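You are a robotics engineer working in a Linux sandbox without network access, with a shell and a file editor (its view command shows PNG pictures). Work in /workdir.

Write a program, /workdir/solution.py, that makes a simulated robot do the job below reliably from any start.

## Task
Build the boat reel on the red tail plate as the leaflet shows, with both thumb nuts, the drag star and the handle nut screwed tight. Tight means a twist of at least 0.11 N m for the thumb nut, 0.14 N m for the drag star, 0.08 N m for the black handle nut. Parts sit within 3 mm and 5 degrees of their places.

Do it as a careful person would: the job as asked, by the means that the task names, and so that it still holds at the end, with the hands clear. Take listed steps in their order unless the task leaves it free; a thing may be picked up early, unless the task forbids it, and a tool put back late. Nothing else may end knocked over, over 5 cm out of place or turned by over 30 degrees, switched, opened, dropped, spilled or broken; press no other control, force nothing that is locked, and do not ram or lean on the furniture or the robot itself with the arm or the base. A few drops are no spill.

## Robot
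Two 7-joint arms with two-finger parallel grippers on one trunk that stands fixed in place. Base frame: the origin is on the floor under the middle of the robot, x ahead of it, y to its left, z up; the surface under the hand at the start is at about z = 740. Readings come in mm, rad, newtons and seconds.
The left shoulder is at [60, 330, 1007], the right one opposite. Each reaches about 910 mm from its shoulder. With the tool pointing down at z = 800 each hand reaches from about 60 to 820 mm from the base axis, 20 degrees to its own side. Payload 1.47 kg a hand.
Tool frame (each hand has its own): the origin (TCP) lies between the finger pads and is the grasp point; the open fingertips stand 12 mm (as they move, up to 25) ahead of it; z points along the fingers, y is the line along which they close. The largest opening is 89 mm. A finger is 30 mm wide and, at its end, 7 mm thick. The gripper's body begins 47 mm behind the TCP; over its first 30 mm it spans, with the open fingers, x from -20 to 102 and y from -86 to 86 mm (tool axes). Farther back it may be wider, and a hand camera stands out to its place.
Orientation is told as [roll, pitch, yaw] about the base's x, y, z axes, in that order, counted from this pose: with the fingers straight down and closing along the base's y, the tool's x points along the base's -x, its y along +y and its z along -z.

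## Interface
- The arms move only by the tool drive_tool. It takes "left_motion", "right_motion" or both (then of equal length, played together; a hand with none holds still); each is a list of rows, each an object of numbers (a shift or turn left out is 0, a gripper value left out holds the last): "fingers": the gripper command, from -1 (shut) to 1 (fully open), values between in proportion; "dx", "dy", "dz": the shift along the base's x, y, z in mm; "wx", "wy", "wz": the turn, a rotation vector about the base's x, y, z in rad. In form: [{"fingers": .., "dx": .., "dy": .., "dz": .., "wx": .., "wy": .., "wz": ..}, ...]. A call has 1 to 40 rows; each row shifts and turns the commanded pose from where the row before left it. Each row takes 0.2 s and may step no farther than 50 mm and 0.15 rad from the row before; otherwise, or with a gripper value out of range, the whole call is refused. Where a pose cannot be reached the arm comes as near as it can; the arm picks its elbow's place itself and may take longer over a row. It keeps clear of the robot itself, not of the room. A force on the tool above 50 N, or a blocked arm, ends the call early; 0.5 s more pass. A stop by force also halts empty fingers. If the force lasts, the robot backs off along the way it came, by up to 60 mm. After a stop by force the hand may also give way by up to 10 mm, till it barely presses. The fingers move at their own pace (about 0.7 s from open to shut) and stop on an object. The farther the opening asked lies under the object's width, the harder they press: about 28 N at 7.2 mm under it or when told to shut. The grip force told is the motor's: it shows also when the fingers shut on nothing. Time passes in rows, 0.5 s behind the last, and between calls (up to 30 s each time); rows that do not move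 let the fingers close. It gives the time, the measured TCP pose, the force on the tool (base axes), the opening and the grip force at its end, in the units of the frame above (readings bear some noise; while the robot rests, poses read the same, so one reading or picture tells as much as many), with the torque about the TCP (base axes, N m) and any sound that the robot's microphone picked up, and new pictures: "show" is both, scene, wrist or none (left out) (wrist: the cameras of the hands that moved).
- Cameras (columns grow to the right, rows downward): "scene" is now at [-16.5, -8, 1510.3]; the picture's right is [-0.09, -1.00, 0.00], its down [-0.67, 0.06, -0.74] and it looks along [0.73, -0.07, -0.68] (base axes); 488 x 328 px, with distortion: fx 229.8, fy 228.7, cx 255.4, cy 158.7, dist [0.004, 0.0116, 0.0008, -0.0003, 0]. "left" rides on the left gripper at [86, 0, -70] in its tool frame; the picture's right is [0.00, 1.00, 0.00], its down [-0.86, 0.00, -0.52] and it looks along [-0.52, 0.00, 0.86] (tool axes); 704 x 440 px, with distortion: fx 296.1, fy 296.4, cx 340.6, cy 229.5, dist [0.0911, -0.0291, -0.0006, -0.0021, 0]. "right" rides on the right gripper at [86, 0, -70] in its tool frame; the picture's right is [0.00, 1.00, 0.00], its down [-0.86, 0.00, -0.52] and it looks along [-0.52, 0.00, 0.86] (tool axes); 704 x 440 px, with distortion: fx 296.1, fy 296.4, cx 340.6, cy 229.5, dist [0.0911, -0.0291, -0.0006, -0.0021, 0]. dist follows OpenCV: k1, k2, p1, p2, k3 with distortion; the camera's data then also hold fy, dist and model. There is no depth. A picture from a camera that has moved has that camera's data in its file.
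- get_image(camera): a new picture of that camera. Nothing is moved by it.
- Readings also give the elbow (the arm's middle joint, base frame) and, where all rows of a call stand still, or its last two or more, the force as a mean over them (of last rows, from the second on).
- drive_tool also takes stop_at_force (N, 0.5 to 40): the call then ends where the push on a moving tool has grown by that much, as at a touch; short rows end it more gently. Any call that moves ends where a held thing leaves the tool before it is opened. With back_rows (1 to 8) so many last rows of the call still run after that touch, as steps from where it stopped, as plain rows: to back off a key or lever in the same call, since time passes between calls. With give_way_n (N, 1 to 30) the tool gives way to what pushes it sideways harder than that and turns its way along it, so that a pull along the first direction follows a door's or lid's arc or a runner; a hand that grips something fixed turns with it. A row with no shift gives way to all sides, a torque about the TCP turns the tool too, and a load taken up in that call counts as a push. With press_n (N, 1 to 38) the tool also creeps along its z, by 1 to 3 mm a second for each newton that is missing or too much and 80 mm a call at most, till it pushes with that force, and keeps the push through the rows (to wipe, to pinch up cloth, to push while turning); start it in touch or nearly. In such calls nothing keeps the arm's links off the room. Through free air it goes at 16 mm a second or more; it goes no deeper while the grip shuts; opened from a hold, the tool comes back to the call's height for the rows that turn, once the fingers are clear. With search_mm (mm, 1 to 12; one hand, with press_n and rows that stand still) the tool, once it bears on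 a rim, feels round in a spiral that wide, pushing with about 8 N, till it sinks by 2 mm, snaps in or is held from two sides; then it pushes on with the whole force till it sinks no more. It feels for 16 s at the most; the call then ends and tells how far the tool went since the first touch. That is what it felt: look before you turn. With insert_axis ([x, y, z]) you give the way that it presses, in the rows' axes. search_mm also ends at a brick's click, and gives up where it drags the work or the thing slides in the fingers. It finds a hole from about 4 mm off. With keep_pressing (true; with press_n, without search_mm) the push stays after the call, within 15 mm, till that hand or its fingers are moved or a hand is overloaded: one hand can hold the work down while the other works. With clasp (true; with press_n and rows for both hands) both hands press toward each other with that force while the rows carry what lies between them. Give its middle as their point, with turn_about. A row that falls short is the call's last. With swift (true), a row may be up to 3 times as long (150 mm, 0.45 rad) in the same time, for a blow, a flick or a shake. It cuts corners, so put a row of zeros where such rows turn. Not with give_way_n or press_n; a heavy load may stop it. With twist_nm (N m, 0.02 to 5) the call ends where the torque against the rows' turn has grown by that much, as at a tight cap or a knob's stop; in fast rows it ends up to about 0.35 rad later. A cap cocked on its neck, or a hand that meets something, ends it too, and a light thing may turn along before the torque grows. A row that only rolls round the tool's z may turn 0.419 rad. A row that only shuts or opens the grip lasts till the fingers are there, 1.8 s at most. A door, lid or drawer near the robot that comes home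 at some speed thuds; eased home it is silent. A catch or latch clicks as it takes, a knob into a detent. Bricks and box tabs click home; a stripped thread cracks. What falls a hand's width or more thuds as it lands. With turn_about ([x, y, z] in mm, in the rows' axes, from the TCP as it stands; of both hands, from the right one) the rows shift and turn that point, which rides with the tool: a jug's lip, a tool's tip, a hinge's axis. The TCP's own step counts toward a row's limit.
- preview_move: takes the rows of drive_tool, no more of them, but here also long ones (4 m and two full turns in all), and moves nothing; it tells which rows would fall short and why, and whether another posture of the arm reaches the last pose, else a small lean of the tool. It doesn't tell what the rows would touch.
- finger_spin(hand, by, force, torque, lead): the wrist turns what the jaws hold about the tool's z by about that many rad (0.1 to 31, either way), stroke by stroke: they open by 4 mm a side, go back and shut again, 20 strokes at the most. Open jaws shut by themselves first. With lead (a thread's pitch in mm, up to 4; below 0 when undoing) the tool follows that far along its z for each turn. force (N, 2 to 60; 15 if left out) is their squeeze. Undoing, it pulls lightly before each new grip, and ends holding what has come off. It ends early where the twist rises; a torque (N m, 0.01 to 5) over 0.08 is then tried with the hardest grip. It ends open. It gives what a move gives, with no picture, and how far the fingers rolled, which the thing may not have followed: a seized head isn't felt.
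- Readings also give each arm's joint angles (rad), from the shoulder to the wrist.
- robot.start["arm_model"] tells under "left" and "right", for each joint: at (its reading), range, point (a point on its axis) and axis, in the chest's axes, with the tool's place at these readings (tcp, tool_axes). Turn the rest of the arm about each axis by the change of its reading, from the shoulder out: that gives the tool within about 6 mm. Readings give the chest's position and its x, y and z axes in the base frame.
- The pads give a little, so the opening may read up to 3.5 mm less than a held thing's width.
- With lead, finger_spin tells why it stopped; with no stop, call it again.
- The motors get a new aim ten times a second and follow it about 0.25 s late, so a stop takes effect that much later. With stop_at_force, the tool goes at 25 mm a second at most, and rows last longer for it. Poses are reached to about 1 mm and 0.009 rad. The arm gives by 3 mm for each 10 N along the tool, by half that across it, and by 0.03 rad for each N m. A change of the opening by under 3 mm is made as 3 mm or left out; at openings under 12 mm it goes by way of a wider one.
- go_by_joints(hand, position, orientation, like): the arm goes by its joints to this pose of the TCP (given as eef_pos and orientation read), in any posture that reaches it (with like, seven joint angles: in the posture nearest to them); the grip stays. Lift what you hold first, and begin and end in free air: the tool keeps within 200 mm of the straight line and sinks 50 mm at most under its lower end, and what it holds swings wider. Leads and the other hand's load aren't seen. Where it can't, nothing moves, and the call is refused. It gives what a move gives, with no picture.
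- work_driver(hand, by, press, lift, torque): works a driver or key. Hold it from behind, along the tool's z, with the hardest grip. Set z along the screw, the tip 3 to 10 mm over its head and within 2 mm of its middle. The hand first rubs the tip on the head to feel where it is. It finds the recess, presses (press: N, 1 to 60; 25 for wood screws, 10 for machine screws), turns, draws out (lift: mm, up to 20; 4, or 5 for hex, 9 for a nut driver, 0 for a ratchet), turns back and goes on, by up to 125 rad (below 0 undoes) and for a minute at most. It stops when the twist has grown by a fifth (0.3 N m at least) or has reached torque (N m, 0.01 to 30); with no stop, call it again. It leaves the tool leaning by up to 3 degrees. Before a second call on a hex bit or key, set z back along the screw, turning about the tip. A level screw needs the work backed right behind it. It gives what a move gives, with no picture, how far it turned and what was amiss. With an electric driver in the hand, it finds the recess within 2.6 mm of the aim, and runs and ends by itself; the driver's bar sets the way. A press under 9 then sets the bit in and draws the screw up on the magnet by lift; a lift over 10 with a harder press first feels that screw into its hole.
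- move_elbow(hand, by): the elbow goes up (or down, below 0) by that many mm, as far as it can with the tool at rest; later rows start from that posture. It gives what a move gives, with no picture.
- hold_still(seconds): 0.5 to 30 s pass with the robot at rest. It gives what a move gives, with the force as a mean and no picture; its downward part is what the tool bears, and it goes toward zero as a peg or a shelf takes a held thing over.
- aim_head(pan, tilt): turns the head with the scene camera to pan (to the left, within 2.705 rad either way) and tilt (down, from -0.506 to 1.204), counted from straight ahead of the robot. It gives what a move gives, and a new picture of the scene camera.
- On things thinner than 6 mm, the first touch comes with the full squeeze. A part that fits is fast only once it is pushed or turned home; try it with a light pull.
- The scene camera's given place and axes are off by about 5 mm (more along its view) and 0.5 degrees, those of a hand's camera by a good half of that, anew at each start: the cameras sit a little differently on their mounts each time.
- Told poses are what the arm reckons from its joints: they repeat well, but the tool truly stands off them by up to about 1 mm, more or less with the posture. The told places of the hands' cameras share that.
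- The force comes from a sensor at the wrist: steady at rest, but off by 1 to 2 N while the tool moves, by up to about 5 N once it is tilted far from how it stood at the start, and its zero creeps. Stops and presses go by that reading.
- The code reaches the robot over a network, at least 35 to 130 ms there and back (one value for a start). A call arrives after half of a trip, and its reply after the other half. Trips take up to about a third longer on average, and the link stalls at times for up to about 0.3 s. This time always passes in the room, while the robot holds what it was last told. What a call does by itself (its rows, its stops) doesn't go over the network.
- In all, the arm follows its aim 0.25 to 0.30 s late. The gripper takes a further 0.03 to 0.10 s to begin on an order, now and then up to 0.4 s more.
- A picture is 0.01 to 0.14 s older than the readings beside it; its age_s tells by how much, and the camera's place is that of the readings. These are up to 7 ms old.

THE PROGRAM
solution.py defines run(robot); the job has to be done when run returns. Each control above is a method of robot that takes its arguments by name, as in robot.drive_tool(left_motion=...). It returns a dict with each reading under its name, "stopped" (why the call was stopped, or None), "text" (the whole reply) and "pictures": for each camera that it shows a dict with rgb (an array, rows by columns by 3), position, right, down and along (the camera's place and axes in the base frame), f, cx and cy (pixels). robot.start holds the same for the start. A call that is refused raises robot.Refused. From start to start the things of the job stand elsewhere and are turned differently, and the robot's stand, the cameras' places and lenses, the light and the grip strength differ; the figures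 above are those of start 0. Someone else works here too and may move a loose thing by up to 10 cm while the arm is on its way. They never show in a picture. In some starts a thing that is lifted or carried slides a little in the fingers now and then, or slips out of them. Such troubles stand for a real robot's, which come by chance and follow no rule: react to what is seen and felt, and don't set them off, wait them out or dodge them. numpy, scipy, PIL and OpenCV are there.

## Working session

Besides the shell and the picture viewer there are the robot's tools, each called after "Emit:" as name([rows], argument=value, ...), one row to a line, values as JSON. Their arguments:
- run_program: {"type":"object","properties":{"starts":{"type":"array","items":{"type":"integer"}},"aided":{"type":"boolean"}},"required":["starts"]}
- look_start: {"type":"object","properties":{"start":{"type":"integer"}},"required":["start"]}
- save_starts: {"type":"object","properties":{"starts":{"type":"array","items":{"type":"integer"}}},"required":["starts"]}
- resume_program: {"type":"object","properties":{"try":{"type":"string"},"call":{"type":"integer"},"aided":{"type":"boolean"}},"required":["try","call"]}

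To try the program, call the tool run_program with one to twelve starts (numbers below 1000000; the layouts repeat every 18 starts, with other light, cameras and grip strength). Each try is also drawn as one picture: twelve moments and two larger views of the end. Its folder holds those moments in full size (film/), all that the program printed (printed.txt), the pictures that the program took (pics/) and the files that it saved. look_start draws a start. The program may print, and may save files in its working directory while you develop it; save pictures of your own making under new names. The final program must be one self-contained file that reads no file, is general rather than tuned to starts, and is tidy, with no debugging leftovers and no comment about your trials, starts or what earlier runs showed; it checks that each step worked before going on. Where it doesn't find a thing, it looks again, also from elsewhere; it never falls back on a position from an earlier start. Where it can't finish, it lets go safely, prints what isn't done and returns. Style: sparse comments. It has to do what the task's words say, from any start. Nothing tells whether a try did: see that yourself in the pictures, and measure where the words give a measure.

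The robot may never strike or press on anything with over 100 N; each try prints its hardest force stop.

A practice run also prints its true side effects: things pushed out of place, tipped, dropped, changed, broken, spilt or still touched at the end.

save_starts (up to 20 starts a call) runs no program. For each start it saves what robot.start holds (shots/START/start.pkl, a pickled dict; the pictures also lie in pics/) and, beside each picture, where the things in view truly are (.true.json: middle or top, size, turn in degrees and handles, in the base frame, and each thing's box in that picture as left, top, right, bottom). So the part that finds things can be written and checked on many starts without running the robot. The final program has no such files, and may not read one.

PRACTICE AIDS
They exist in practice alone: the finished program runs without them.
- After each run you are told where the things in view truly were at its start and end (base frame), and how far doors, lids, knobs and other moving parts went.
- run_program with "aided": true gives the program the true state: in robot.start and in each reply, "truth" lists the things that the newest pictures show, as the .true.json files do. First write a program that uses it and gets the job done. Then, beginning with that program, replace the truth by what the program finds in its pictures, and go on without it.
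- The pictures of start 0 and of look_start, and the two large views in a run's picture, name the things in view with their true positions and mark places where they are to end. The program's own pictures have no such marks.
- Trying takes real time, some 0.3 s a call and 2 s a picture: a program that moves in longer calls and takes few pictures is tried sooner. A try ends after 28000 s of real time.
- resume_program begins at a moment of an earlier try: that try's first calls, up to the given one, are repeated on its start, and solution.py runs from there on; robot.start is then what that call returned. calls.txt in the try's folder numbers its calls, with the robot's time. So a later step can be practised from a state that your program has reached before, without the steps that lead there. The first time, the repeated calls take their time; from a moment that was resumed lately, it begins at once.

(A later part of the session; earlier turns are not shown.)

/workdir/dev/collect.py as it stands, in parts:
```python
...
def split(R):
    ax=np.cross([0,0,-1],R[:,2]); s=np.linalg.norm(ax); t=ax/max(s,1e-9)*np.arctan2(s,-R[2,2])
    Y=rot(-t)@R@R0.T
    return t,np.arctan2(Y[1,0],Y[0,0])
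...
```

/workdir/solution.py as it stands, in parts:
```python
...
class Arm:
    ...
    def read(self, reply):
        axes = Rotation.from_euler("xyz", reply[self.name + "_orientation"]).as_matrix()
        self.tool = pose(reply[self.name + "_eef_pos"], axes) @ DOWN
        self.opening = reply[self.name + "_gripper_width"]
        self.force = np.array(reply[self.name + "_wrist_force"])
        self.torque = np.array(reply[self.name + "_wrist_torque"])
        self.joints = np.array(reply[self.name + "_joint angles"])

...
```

View /workdir/v/inner032b.png

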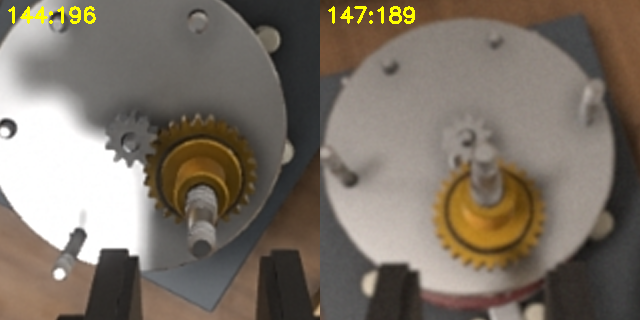

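```bash
cd /workdir; printf 'import sys\nsys.path.insert(0, "/workdir/dev")\nfrom measure import run\n' > solution.py
```

```text
(no output)
```

Emit:
run_program(starts=[144,145,146,147,148,149,150,151,152,153], aided=true)

```text
start 144: the program ran to its end; ended at 1665 s after 828 calls; force stops 0; side effects: none; picture: runs/034_start144/film.png
truly, at the start (base frame, mm): yellow spool middle [559.0, 186.0, 761.0], turned 78.0 degrees; frame pillar middle [847.0, 340.0, 762.0], turned -48.0 degrees; frame pillar middle [782.0, 122.0, 762.0], turned -158.0 degrees; reel foot middle [648.0, 147.0, 752.0], turned -90.0 degrees; bridge plate middle [756.0, 370.0, 794.0], turned -90.0 degrees; steel pinion middle [640.0, 487.0, 746.0], turned -13.0 degrees; brass main gear middle [582.0, 319.0, 744.0], turned 66.0 degrees; black drag washer middle [642.0, -90.0, 760.0], turned -90.0 degrees; brass spacer middle [756.0, -202.0, 762.0], turned 32.0 degrees; red side cover middle [754.0, -117.0, 767.0], turned -90.0 degrees; crank handle middle [745.0, -295.0, 769.0], turned -90.0 degrees; thumb nut middle [721.0, -374.0, 745.0], turned -134.0 degrees; thumb nut middle [576.0, -126.0, 745.0], turned 38.0 degrees; drag star middle [546.0, -1.0, 744.0], turned 81.0 degrees; black handle nut middle [668.0, -327.0, 760.0], turned 148.0 degrees
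truly, at the end (base frame, mm): yellow spool middle [691.0, 50.0, 787.0], turned 64.0 degrees; reel foot middle [691.0, 87.0, 788.0], turned -91.0 degrees; bridge plate middle [691.0, 50.0, 844.0], turned -91.0 degrees; red side cover middle [691.0, 50.0, 829.0], turned -91.0 degrees; crank handle middle [680.0, 27.0, 876.0], turned -91.0 degrees; thumb nut middle [730.0, 49.0, 839.0], turned -76.0 degrees; thumb nut middle [652.0, 51.0, 839.0], turned 41.0 degrees; drag star middle [690.0, 29.0, 851.0], turned 104.0 degrees; black handle nut middle [691.0, 27.0, 877.0], turned -55.0 degrees; frame board middle [710.0, 295.0, 758.0], turned -90.0 degrees; drive board middle [710.0, -195.0, 751.0], turned -90.0 degrees
thumb nut left at yaw -77; degrees looser than that: 0.11: undone +1, stop at +1; 0.13: undone +2, stop at +2
thumb nut left at yaw 45; degrees looser than that: 0.11: undone +2, stop at +2; 0.13: undone +4, stop at +4
The reel is built.

start 145: the program ran to its end; ended at 1662 s after 778 calls; force stops 0; side effects: none; picture: runs/034_start145/film.png
truly, at the start (base frame, mm): yellow spool middle [749.0, 265.0, 761.0], turned -173.0 degrees; frame pillar middle [701.0, 132.0, 774.0], turned 155.0 degrees; frame pillar middle [477.0, 183.0, 762.0], turned -26.0 degrees; reel foot middle [478.0, 257.0, 748.0], turned 177.0 degrees; bridge plate middle [656.0, 270.0, 794.0], turned -90.0 degrees; steel pinion middle [484.0, -5.0, 746.0], turned -20.0 degrees; brass main gear middle [554.0, 70.0, 756.0], turned 119.0 degrees; black drag washer middle [534.0, -194.0, 760.0], turned -88.0 degrees; brass spacer middle [653.0, -484.0, 750.0], turned -43.0 degrees; red side cover middle [647.0, -217.0, 767.0], turned -88.0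 degrees; crank handle middle [643.0, -396.0, 769.0], turned -88.0 degrees; thumb nut middle [559.0, -262.0, 757.0], turned -78.0 degrees; thumb nut middle [338.0, -345.0, 745.0], turned -55.0 degrees; drag star middle [567.0, -324.0, 756.0], turned -38.0 degrees; black handle nut middle [496.0, -362.0, 748.0], turned -117.0 degrees; tail plate middle [590.0, -56.0, 797.0], turned -90.0 degrees
truly, at the end (base frame, mm): yellow spool middle [591.0, -51.0, 787.0], turned -108.0 degrees; frame pillar middle [629.0, -51.0, 788.0], turned 155.0 degrees; reel foot middle [591.0, -13.0, 788.0], turned -90.0 degrees; bridge plate middle [590.0, -50.0, 844.0], turned -91.0 degrees; red side cover middle [590.0, -50.0, 829.0], turned -91.0 degrees; crank handle middle [579.0, -74.0, 876.0], turned -91.0 degrees; thumb nut middle [551.0, -50.0, 839.0], turned -13.0 degrees; thumb nut middle [629.0, -51.0, 839.0], turned -26.0 degrees; drag star middle [592.0, -72.0, 851.0], turned 40.0 degrees; black handle nut middle [590.0, -74.0, 877.0], turned -7.0 degrees; drive board middle [605.0, -297.0, 751.0], turned -88.0 degrees; frame board middle [610.0, 195.0, 758.0], turned -90.0 degrees
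thumb nut left at yaw -26; degrees looser than that: 0.11: undone +2, stop at +2; 0.13: undone +2, stop at +1
thumb nut left at yaw -10; degrees looser than that: 0.11: undone +3, stop at +3; 0.13: undone +4, stop at +3
The reel is built.

start 146: the program ran to its end; ended at 1726 s after 822 calls; force stops 0; side effects: none; picture: runs/034_start146/film.png
truly, at the start (base frame, mm): yellow spool middle [623.0, 200.0, 773.0], turned -75.0 degrees; frame pillar middle [777.0, 353.0, 762.0], turned 92.0 degrees; frame pillar middle [756.0, 114.0, 774.0], turned 165.0 degrees; reel foot middle [751.0, 205.0, 760.0], turned 1.0 degrees; bridge plate middle [706.0, 320.0, 794.0], turned -90.0 degrees; steel pinion middle [748.0, 81.0, 746.0], turned 60.0 degrees; brass main gear middle [446.0, 112.0, 744.0], turned 46.0 degrees; black drag washer middle [599.0, -124.0, 760.0], turned -90.0 degrees; brass spacer middle [527.0, -356.0, 750.0], turned 30.0 degrees; red side cover middle [711.0, -150.0, 767.0], turned -90.0 degrees; crank handle middle [703.0, -328.0, 769.0], turned -90.0 degrees; thumb nut middle [507.0, 100.0, 745.0], turned -83.0 degrees; thumb nut middle [512.0, -152.0, 745.0], turned 65.0 degrees; drag star middle [554.0, -274.0, 750.0], turned -164.0 degrees; black handle nut middle [603.0, -441.0, 748.0], turned -178.0 degrees; frame board middle [660.0, 245.0, 758.0], turned -90.0 degrees
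truly, at the end (base frame, mm): yellow spool middle [641.0, -1.0, 787.0], turned -133.0 degrees; reel foot middle [641.0, 37.0, 788.0], turned -91.0 degrees; bridge plate middle [641.0, 0.0, 844.0], turned -91.0 degrees; red side cover middle [640.0, -1.0, 829.0], turned -91.0 degrees; crank handle middle [629.0, -23.0, 876.0], turned -91.0 degrees; thumb nut middle [679.0, -1.0, 839.0], turned -121.0 degrees; thumb nut middle [601.0, 0.0, 839.0], turned 82.0 degrees; drag star middle [639.0, -25.0, 851.0], turned -128.0 degrees; black handle nut middle [640.0, -24.0, 877.0], turned -104.0 degrees; frame board middle [660.0, 245.0, 758.0], turned -90.0 degrees; drive board middle [668.0, -229.0, 751.0], turned -90.0 degrees
thumb nut left at yaw -120; degrees looser than that: 0.11: undone +0, stop at +0; 0.13: undone +2, stop at +1
thumb nut left at yaw 84; degrees looser than that: 0.11: undone +2, stop at +2; 0.13: undone +4, stop at +4
The reel is built.

start 147: the program ran to its end; ended at 1703 s after 835 calls; force stops 0; side effects: none; picture: runs/034_start147/film.png
truly, at the start (base frame, mm): yellow spool middle [568.0, 58.0, 761.0], turned -17.0 degrees; frame pillar middle [862.0, 235.0, 762.0], turned 142.0 degrees; frame pillar middle [703.0, 134.0, 774.0], turned 135.0 degrees; reel foot middle [586.0, 234.0, 762.0], turned 149.0 degrees; bridge plate middle [756.0, 320.0, 794.0], turned -90.0 degrees; steel pinion middle [659.0, 373.0, 758.0], turned -129.0 degrees; brass main gear middle [719.0, 175.0, 756.0], turned -13.0 degrees; black drag washer middle [642.0, -140.0, 760.0], turned -90.0 degrees; brass spacer middle [729.0, -95.0, 755.0], turned -156.0 degrees; red side cover middle [637.0, -431.0, 755.0], turned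 2.0 degrees; crank handle middle [745.0, -345.0, 769.0], turned -90.0 degrees; thumb nut middle [776.0, -142.0, 757.0], turned 142.0 degrees; thumb nut middle [577.0, -155.0, 745.0], turned 160.0 degrees; drag star middle [668.0, -242.0, 756.0], turned -129.0 degrees; black handle nut middle [806.0, -269.0, 760.0], turned -6.0 degrees; frame board middle [710.0, 245.0, 758.0], turned -90.0 degrees
truly, at the end (base frame, mm): yellow spool middle [691.0, 1.0, 787.0], turned 31.0 degrees; frame pillar middle [729.0, 0.0, 788.0], turned 131.0 degrees; frame pillar middle [652.0, 1.0, 788.0], turned 167.0 degrees; reel foot middle [692.0, 38.0, 788.0], turned -92.0 degrees; bridge plate middle [691.0, 1.0, 844.0], turned -91.0 degrees; brass main gear middle [691.0, -22.0, 818.0], turned -140.0 degrees; black drag washer middle [691.0, -22.0, 824.0], turned -68.0 degrees; brass spacer middle [691.0, -23.0, 836.0], turned -163.0 degrees; red side cover middle [691.0, 1.0, 829.0], turned -91.0 degrees; crank handle middle [680.0, -22.0, 876.0], turned -91.0 degrees; thumb nut middle [652.0, 1.0, 839.0], turned -169.0 degrees; drag star middle [691.0, -25.0, 851.0], turned -75.0 degrees; frame board middle [710.0, 245.0, 758.0], turned -90.0 degrees; drive board middle [710.0, -245.0, 751.0], turned -90.0 degrees
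thumb nut left at yaw -147; degrees looser than that: 0.11: undone +2, stop at +1; 0.13: undone +2, stop at +2
thumb nut left at yaw -166; degrees looser than that: 0.11: undone +3, stop at +3; 0.13: undone +5, stop at +4
The reel is built.

start 148: the program ran to its end; ended at 1874 s after 902 calls; force stops 0; side effects: none; picture: runs/034_start148/film.png
truly, at the start (base frame, mm): yellow spool middle [583.0, 131.0, 773.0], turned -4.0 degrees; frame pillar middle [523.0, 121.0, 762.0], turned 58.0 degrees; frame pillar middle [764.0, 42.0, 762.0], turned 1.0 degrees; reel foot middle [553.0, 287.0, 759.0], turned -180.0 degrees; bridge plate middle [706.0, 320.0, 794.0], turned -90.0 degrees; steel pinion middle [800.0, 355.0, 746.0], turned -156.0 degrees; brass main gear middle [873.0, 315.0, 744.0], turned 102.0 degrees; black drag washer middle [592.0, -140.0, 760.0], turned -90.0 degrees; brass spacer middle [545.0, -275.0, 755.0], turned 151.0 degrees; red side cover middle [708.0, -193.0, 767.0], turned 21.0 degrees; crank handle middle [695.0, -345.0, 769.0], turned -90.0 degrees; thumb nut middle [741.0, -385.0, 749.0], turned -180.0 degrees; drag star middle [478.0, -94.0, 744.0], turned 166.0 degrees; black handle nut middle [522.0, -409.0, 748.0], turned 83.0 degrees; frame board middle [660.0, 245.0, 758.0], turned -90.0 degrees; tail plate middle [640.0, -6.0, 797.0], turned -90.0 degrees
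truly, at the end (base frame, mm): yellow spool middle [641.0, 1.0, 787.0], turned -9.0 degrees; frame pillar middle [602.0, 1.0, 788.0], turned 100.0 degrees; frame pillar middle [680.0, 0.0, 788.0], turned 35.0 degrees; reel foot middle [641.0, 38.0, 788.0], turned -91.0 degrees; bridge plate middle [641.0, 1.0, 844.0], turned -91.0 degrees; brass spacer middle [641.0, -22.0, 836.0], turned 78.0 degrees; red side cover middle [641.0, 1.0, 829.0], turned -90.0 degrees; crank handle middle [629.0, -21.0, 876.0], turned -94.0 degrees; thumb nut middle [679.0, 0.0, 839.0], turned 160.0 degrees; thumb nut middle [601.0, 1.0, 839.0], turned -113.0 degrees; drag star middle [638.0, -23.0, 851.0], turned -147.0 degrees; black handle nut middle [640.0, -22.0, 877.0], turned 172.0 degrees; frame board middle [660.0, 245.0, 758.0], turned -90.0 degrees; drive board middle [660.0, -245.0, 751.0], turned -90.0 degrees
thumb nut left at yaw 160; degrees looser than that: 0.11: undone +1, stop at +1; 0.13: undone +1, stop at +1
thumb nut left at yaw -110; degrees looser than that: 0.11: undone +1, stop at +1; 0.13: undone +2, stop at +2
The reel is built.

start 149: the program ran to its end; ended at 1674 s after 789 calls; force stops 0; side effects: none; picture: runs/034_start149/film.png
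truly, at the start (base frame, mm): yellow spool middle [489.0, 335.0, 768.0], turned -134.0 degrees; frame pillar middle [488.0, 144.0, 762.0], turned -88.0 degrees; frame pillar middle [695.0, 87.0, 774.0], turned -76.0 degrees; reel foot middle [479.0, 203.0, 762.0], turned 41.0 degrees; bridge plate middle [656.0, 270.0, 794.0], turned -90.0 degrees; steel pinion middle [691.0, -23.0, 746.0], turned 121.0 degrees; brass main gear middle [744.0, 14.0, 744.0], turned -65.0 degrees; black drag washer middle [542.0, -190.0, 760.0], turned -90.0 degrees; brass spacer middle [599.0, -444.0, 755.0], turned 98.0 degrees; red side cover middle [629.0, -217.0, 767.0], turned 1.0 degrees; crank handle middle [645.0, -395.0, 769.0], turned -90.0 degrees; thumb nut middle [430.0, -191.0, 745.0], turned 89.0 degrees; thumb nut middle [669.0, -469.0, 745.0], turned 21.0 degrees; drag star middle [704.0, -324.0, 756.0], turned 21.0 degrees; black handle nut middle [498.0, -376.0, 748.0], turned -54.0 degrees; drive board middle [610.0, -295.0, 751.0], turned -90.0 degrees
truly, at the end (base frame, mm): yellow spool middle [591.0, -49.0, 787.0], turned 100.0 degrees; reel foot middle [592.0, -12.0, 788.0], turned -91.0 degrees; bridge plate middle [590.0, -49.0, 844.0], turned -92.0 degrees; brass spacer middle [590.0, -73.0, 836.0], turned 168.0 degrees; red side cover middle [590.0, -49.0, 829.0], turned -92.0 degrees; crank handle middle [578.0, -72.0, 876.0], turned -91.0 degrees; thumb nut middle [630.0, -50.0, 839.0], turned 121.0 degrees; thumb nut middle [552.0, -49.0, 839.0], turned 79.0 degrees; drag star middle [589.0, -70.0, 851.0], turned 109.0 degrees; black handle nut middle [589.0, -73.0, 877.0], turned 62.0 degrees; drive board middle [610.0, -295.0, 751.0], turned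 -90.0 degrees; frame board middle [610.0, 195.0, 758.0], turned -90.0 degrees
thumb nut left at yaw 122; degrees looser than that: 0.11: undone +1, stop at +1; 0.13: undone +3, stop at +3
thumb nut left at yaw 81; degrees looser than that: 0.11: undone +3, stop at +3; 0.13: undone +5, stop at +5
The reel is built.

start 150: the program ran to its end; ended at 1648 s after 779 calls; force stops 0; side effects: none; picture: runs/034_start150/film.png
truly, at the start (base frame, mm): yellow spool middle [556.0, 417.0, 761.0], turned 136.0 degrees; frame pillar middle [633.0, 154.0, 774.0], turned 12.0 degrees; frame pillar middle [535.0, 56.0, 762.0], turned 140.0 degrees; reel foot middle [522.0, 291.0, 762.0], turned -130.0 degrees; bridge plate middle [706.0, 320.0, 794.0], turned -90.0 degrees; steel pinion middle [793.0, 77.0, 746.0], turned 179.0 degrees; brass main gear middle [726.0, 199.0, 756.0], turned -23.0 degrees; black drag washer middle [592.0, -140.0, 760.0], turned -90.0 degrees; brass spacer middle [771.0, 16.0, 750.0], turned 33.0 degrees; red side cover middle [704.0, -167.0, 767.0], turned -90.0 degrees; crank handle middle [695.0, -345.0, 769.0], turned -90.0 degrees; thumb nut middle [519.0, -198.0, 745.0], turned 112.0 degrees; thumb nut middle [607.0, -425.0, 745.0], turned 141.0 degrees; drag star middle [605.0, -265.0, 756.0], turned 18.0 degrees; black handle nut middle [786.0, -90.0, 748.0], turned -95.0 degrees; tail plate middle [640.0, -6.0, 797.0], turned -90.0 degrees
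truly, at the end (base frame, mm): yellow spool middle [641.0, 1.0, 787.0], turned 40.0 degrees; frame pillar middle [602.0, 2.0, 788.0], turned -148.0 degrees; reel foot middle [642.0, 38.0, 788.0], turned -91.0 degrees; bridge plate middle [641.0, 1.0, 844.0], turned -91.0 degrees; red side cover middle [641.0, 1.0, 829.0], turned -92.0 degrees; crank handle middle [629.0, -22.0, 876.0], turned -92.0 degrees; thumb nut middle [602.0, 1.0, 839.0], turned 77.0 degrees; thumb nut middle [680.0, 0.0, 839.0], turned 128.0 degrees; drag star middle [642.0, -21.0, 851.0], turned 45.0 degrees; black handle nut middle [640.0, -22.0, 877.0], turned 1.0 degrees; frame board middle [660.0, 245.0, 758.0], turned -90.0 degrees; drive board middle [660.0, -245.0, 751.0], turned -90.0 degrees
thumb nut left at yaw 128; degrees looser than that: 0.11: undone +1, stop at +1; 0.13: undone +1, stop at +1
thumb nut left at yaw 79; degrees looser than that: 0.11: undone +2, stop at +2; 0.13: undone +3, stop at +3
The reel is built.

start 151: the program ran to its end; ended at 1732 s after 824 calls; force stops 0; side effects: none; picture: runs/034_start151/film.png
truly, at the start (base frame, mm): yellow spool middle [505.0, -153.0, 761.0], turned 161.0 degrees; frame pillar middle [692.0, 84.0, 774.0], turned 24.0 degrees; frame pillar middle [774.0, -97.0, 762.0], turned -144.0 degrees; reel foot middle [503.0, 236.0, 762.0], turned -118.0 degrees; bridge plate middle [687.0, 231.0, 794.0], turned -85.0 degrees; steel pinion middle [765.0, -146.0, 746.0], turned -125.0 degrees; brass main gear middle [803.0, 179.0, 744.0], turned 71.0 degrees; black drag washer middle [594.0, -231.0, 760.0], turned -89.0 degrees; brass spacer middle [517.0, -281.0, 750.0], turned 90.0 degrees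; red side cover middle [712.0, -330.0, 767.0], turned -173.0 degrees; crank handle middle [702.0, -433.0, 769.0], turned -89.0 degrees; thumb nut middle [603.0, -527.0, 745.0], turned -114.0 degrees; thumb nut middle [683.0, -218.0, 757.0], turned 57.0 degrees; drag star middle [753.0, -525.0, 744.0], turned 13.0 degrees; black handle nut middle [549.0, -459.0, 749.0], turned -95.0 degrees; frame board middle [647.0, 153.0, 758.0], turned -85.0 degrees
truly, at the end (base frame, mm): yellow spool middle [640.0, -101.0, 787.0], turned 148.0 degrees; reel foot middle [640.0, -63.0, 788.0], turned -91.0 degrees; red side cover middle [640.0, -101.0, 829.0], turned -91.0 degrees; crank handle middle [629.0, -123.0, 876.0], turned -91.0 degrees; drag star middle [639.0, -121.0, 851.0], turned 113.0 degrees; black handle nut middle [640.0, -123.0, 877.0], turned 107.0 degrees; drive board middle [665.0, -334.0, 751.0], turned -89.0 degrees; frame board middle [647.0, 153.0, 758.0], turned -85.0 degrees; tail plate middle [640.0, -106.0, 797.0], turned -91.0 degrees; reel jig middle [640.0, -100.0, 751.0], turned -90.0 degrees
thumb nut left at yaw -78; degrees looser than that: 0.11: undone +1, stop at +1; 0.13: undone +3, stop at +2
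thumb nut left at yaw 117; degrees looser than that: 0.11: undone +2, stop at +2; 0.13: undone +3, stop at +2
The reel is built.

start 152: the program ran to its end; ended at 1998 s after 864 calls; force stops 0; side effects: none; picture: runs/034_start152/film.png
truly, at the start (base frame, mm): yellow spool middle [547.0, 512.0, 761.0], turned 87.0 degrees; frame pillar middle [685.0, 95.0, 762.0], turned -114.0 degrees; frame pillar middle [731.0, 183.0, 762.0], turned 127.0 degrees; reel foot middle [476.0, 449.0, 762.0], turned 165.0 degrees; bridge plate middle [656.0, 420.0, 794.0], turned -90.0 degrees; steel pinion middle [483.0, 544.0, 746.0], turned 20.0 degrees; brass main gear middle [707.0, 276.0, 756.0], turned 30.0 degrees; black drag washer middle [542.0, -40.0, 760.0], turned -90.0 degrees; brass spacer middle [554.0, -317.0, 750.0], turned -151.0 degrees; red side cover middle [752.0, -183.0, 761.0], turned -91.0 degrees; crank handle middle [645.0, -245.0, 769.0], turned -90.0 degrees; thumb nut middle [730.0, 95.0, 745.0], turned 54.0 degrees; thumb nut middle [468.0, -153.0, 745.0], turned 174.0 degrees; drag star middle [790.0, -299.0, 744.0], turned 74.0 degrees; black handle nut middle [460.0, 0.0, 748.0], turned 35.0 degrees; frame board middle [610.0, 345.0, 758.0], turned -90.0 degrees
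truly, at the end (base frame, mm): yellow spool middle [591.0, 100.0, 787.0], turned 33.0 degrees; frame pillar middle [552.0, 101.0, 788.0], turned -68.0 degrees; frame pillar middle [630.0, 99.0, 788.0], turned -159.0 degrees; reel foot middle [592.0, 137.0, 788.0], turned -92.0 degrees; bridge plate middle [591.0, 101.0, 844.0], turned -91.0 degrees; brass spacer middle [591.0, 77.0, 836.0], turned -102.0 degrees; red side cover middle [591.0, 101.0, 829.0], turned -91.0 degrees; crank handle middle [580.0, 77.0, 876.0], turned -91.0 degrees; thumb nut middle [552.0, 101.0, 839.0], turned 123.0 degrees; thumb nut middle [630.0, 99.0, 839.0], turned 180.0 degrees; drag star middle [589.0, 79.0, 851.0], turned 131.0 degrees; black handle nut middle [591.0, 77.0, 877.0], turned 152.0 degrees; frame board middle [610.0, 345.0, 758.0], turned -90.0 degrees; drive board middle [610.0, -145.0, 751.0], turned -90.0 degrees; tail plate middle [591.0, 94.0, 797.0], turned -91.0 degrees; reel jig middle [590.0, 100.0, 751.0], turned -90.0 degrees
thumb nut left at yaw 180; degrees looser than that: 0.11: undone +2, stop at +1; 0.13: undone +2, stop at +1
thumb nut left at yaw 125; degrees looser than that: 0.11: undone +4, stop at +4; 0.13: undone +5, stop at +5
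The reel is built.

start 153: the program ran to its end; ended at 1799 s after 819 calls; force stops 0; side effects: none; picture: runs/034_start153/film.png
truly, at the start (base frame, mm): yellow spool middle [551.0, 94.0, 761.0], turned -42.0 degrees; frame pillar middle [706.0, 94.0, 774.0], turned -178.0 degrees; frame pillar middle [719.0, 38.0, 762.0], turned 88.0 degrees; reel foot middle [625.0, 262.0, 774.0], turned 45.0 degrees; bridge plate middle [756.0, 270.0, 794.0], turned -90.0 degrees; steel pinion middle [705.0, 427.0, 746.0], turned -46.0 degrees; brass main gear middle [813.0, -96.0, 744.0], turned -55.0 degrees; black drag washer middle [642.0, -190.0, 760.0], turned -90.0 degrees; brass spacer middle [549.0, -192.0, 750.0], turned 47.0 degrees; red side cover middle [754.0, -217.0, 767.0], turned -90.0 degrees; crank handle middle [745.0, -395.0, 769.0], turned -90.0 degrees; thumb nut middle [681.0, -488.0, 745.0], turned 115.0 degrees; thumb nut middle [724.0, -439.0, 749.0], turned -175.0 degrees; drag star middle [914.0, -300.0, 744.0], turned -82.0 degrees; black handle nut middle [578.0, -330.0, 748.0], turned -170.0 degrees; frame board middle [710.0, 195.0, 758.0], turned -90.0 degrees
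truly, at the end (base frame, mm): yellow spool middle [691.0, -51.0, 787.0], turned 10.0 degrees; red side cover middle [691.0, -50.0, 829.0], turned -91.0 degrees; crank handle middle [680.0, -73.0, 876.0], turned -92.0 degrees; drag star middle [689.0, -75.0, 851.0], turned -126.0 degrees; black handle nut middle [691.0, -73.0, 877.0], turned 62.0 degrees; drive board middle [710.0, -295.0, 751.0], turned -90.0 degrees; frame board middle [710.0, 195.0, 758.0], turned -90.0 degrees
thumb nut left at yaw 90; degrees looser than that: 0.11: undone +1, stop at +1; 0.13: undone +1, stop at +1
thumb nut left at yaw 160; degrees looser than that: 0.11: undone +3, stop at +3; 0.13: undone +5, stop at +4
The reel is built.
```

```bash
cd /workdir; cp dev/final_032.py solution.py; cmp solution.py runs/032_start144/solution.py && echo "final program restored"; for r in runs/034_*; do echo -n "$(basename $r): "; awk '/^# FIT/{printf " |%s", substr($3,1,2)} /TIGHTEN/{printf " %s",$5}' $r/log.txt | sed 's/.*|si//'; echo; done
```

```text
final program restored
034_start144:  |th 0.110 0.101 |th 0.100 0.121 0.111 0.132 0.131 0.130 0.124 |dr 0.240 |cr |ha 0.180
034_start145:  |th 0.120 |th 0.121 0.110 0.110 0.089 0.127 |dr 0.248 |cr |ha 0.180
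034_start146:  |th 0.024 0.119 |th 0.139 0.139 0.139 0.148 0.159 |dr 0.210 |cr |ha 0.170
034_start147:  |th 0.110 0.094 |th 0.107 0.140 0.143 0.132 0.152 0.165 0.109 |dr 0.231 |cr |ha 0.210
034_start148:  |th 0.100 |th 0.090 0.109 0.130 0.127 0.115 |dr 0.220 |cr |ha 0.190
034_start149:  |th 0.146 |th 0.152 0.176 0.160 0.161 0.129 |dr 0.220 |cr |ha 0.170
034_start150:  |th 0.119 |th 0.133 0.117 0.132 0.107 0.130 |dr 0.220 |cr |ha 0.190
034_start151:  |th 0.130 |th 0.129 0.125 0.099 0.112 0.140 |dr 0.031 0.230 |cr |ha 0.180
034_start152:  |th 0.110 |th 0.103 0.107 0.118 0.127 0.127 |dr 0.220 |cr |ha 0.180
034_start153:  |th 0.120 |th 0.122 0.160 0.139 0.169 0.112 |dr 0.230 |cr |ha 0.200
```

```bash
cd /workdir; cmp solution.py runs/032_start144/solution.py && echo "solution.py = the program of the ten unaided tries"; python3 - <<'EOF'
import re,glob,collections
tot=collections.Counter()
for f in sorted(glob.glob('runs/034_*/log.txt')):
    L=open(f).read().split('\n'); test=[]; free=collections.Counter()
    for i,l in enumerate(L):
        m=re.match(r'# stroke (\S+)/(\S+) (\S+) (0\.1[13]) (STOP)?',l)
        if not m: continue
        if m[3]=='0.04':
            test.append('%s@%s%s'%(m[4],m[1],'' if 'torque grew' in L[i-1] else ' OTHER')); tot['test strokes']+=1; tot['test stops by torque']+='torque grew' in L[i-1]
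        elif m[3]=='0.28': tot['free-running strokes']+=1; tot['free-running stops']+=bool(m[5])
    print(f[5:17],' '.join(test))
print(dict(tot))
EOF
f=runs/034_start148/log.txt; n=$(grep -n "MEASURE" $f | head -1 | cut -d: -f1); awk -v n=$n 'NR<n' $f | grep -B2 -A1 "^# stroke -\|^# stroke .* 0.04 " | cut -c1-215 | head -24
echo; grep -n "open(\|truth\|sys\.\|import " solution.py; grep -n -i "#.*\(start [0-9]\|trial\|earlier\|debug\|run [0-9]\)" solution.py; python3 -c "import solution; print(callable(solution.run))"; rm -rf __pycache__
```

```text
solution.py = the program of the ten unaided tries
034_start144 0.11@0.03 0.13@0.04 0.11@0.01 0.13@0.03
034_start145 0.11@0.02 0.13@0.22 0.11@0.12 0.13@0.45
034_start146 0.11@0.01 0.13@0.05 0.11@0.03 0.13@0.06
034_start147 0.11@0.08 0.13@0.03 0.11@0.01 0.13@0.02
034_start148 0.11@0.02 0.13@0.10 0.11@0.02 0.13@0.04
034_start149 0.11@0.01 0.13@0.00 0.11@0.05 0.13@0.07
034_start150 0.11@0.02 0.13@0.03 0.11@0.13 0.13@0.13
034_start151 0.11@0.02 0.13@0.04 0.11@0.01 0.13@0.30
034_start152 0.11@0.23 0.13@0.25 0.11@0.08 0.13@0.09
034_start153 0.11@0.02 0.13@0.03 0.11@0.02 0.13@0.28
{'free-running strokes': 349, 'free-running stops': 1, 'test strokes': 40, 'test stops by torque': 40}
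640 1339.3 thumb_nut   r[681.4 1.6 861.5|0.000 -0.002 -2.580] F[0.0 0.2 0.0] M[-0.06 -0.04 0.01] w17.6 g24 
641 1342.3 thumb_nut  {'swift': False} r[678.8 3.3 861.4|-0.002 0.000 -1.578] F[1.9 0.4 -0.1] M[-0.08 -0.01 -0.04] w17.9 g25 
# stroke -1.00/-1.00 0.1   678.9 0.6 F 1.9 0.4 -0.1
642 1343.3 thumb_nut   r[678.7 3.3 861.4|-0.004 0.000 -1.578] F[-0.1 0.3 -0.1] M[-0.05 -0.03 -0.01] w26.8 g0 
--
646 1349.8 thumb_nut   r[679.0 3.2 861.0|0.002 0.000 -1.578] F[-0.5 -0.1 -0.1] M[-0.08 -0.07 0.00] w17.9 g24 
647 1350.7 thumb_nut  {'swift': False, 'twist_nm': 0.11} r[679.1 3.3 861.0|0.002 0.000 -1.602] F[-0.5 0.5 0.0] M[-0.08 -0.06 -0.09] w17.9 g24 ['stopped in row 3 (right hand): the torque grew by the amount asked; the
# stroke 0.02/1.55 0.04 0.11 STOP 678.9 0.6 F -0.5 0.5 0.0
648 1351.7 thumb_nut   r[679.1 3.3 861.0|0.002 0.000 -1.594] F[-0.2 0.4 0.0] M[-0.07 -0.04 0.00] w26.8 g0 
--
652 1358.7 thumb_nut   r[681.1 2.7 861.6|0.002 -0.002 -2.581] F[-0.8 1.1 0.0] M[-0.08 -0.03 0.01] w17.9 g23 
653 1361.7 thumb_nut  {'swift': False} r[679.0 2.9 861.8|0.001 0.000 -1.580] F[-0.8 -1.2 -0.1] M[-0.12 0.02 -0.04] w17.9 g24 
# stroke -1.00/-1.00 0.1   678.9 0.6 F -0.8 -1.2 -0.1
654 1362.7 thumb_nut   r[679.0 4.0 861.4|0.001 -0.002 -1.580] F[-0.3 0.3 -0.1] M[-0.05 -0.04 0.00] w26.8 g0 
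--
658 1369.4 thumb_nut   r[678.9 3.7 861.0|0.001 -0.002 -1.580] F[0.7 0.4 0.1] M[-0.09 -0.04 0.00] w17.9 g24 
659 1371.0 thumb_nut  {'swift': False, 'twist_nm': 0.13} r[679.1 3.5 860.9|0.002 -0.002 -1.681] F[0.1 0.2 0.1] M[-0.06 -0.01 -0.07] w17.6 g24 ['stopped in row 4 (right hand): the torque grew by the amount asked; the
# stroke 0.10/1.55 0.04 0.13 STOP 678.9 0.6 F 0.1 0.2 0.1
660 1372.0 thumb_nut   r[679.1 3.6 860.9|0.002 -0.002 -1.681] F[0.0 0.2 -0.1] M[-0.04 -0.01 0.00] w26.8 g0 

2:import copy
3:import itertools
4:from collections import namedtuple
5:from functools import cached_property, partial
7:import cv2
8:import numpy as np
9:from numpy import pi
10:from numpy.linalg import inv, norm
11:from scipy.spatial import KDTree
12:from scipy.spatial.transform import Rotation
True
```

```bash
cd /workdir && cmp solution.py runs/032_start144/solution.py && cmp solution.py dev/final_032.py && echo "identical to the tried version"; python3 -c "import ast;ast.parse(open('/workdir/solution.py').read());print('parses')"; wc -l solution.py
```

```text
identical to the tried version
parses
1959 solution.py
```

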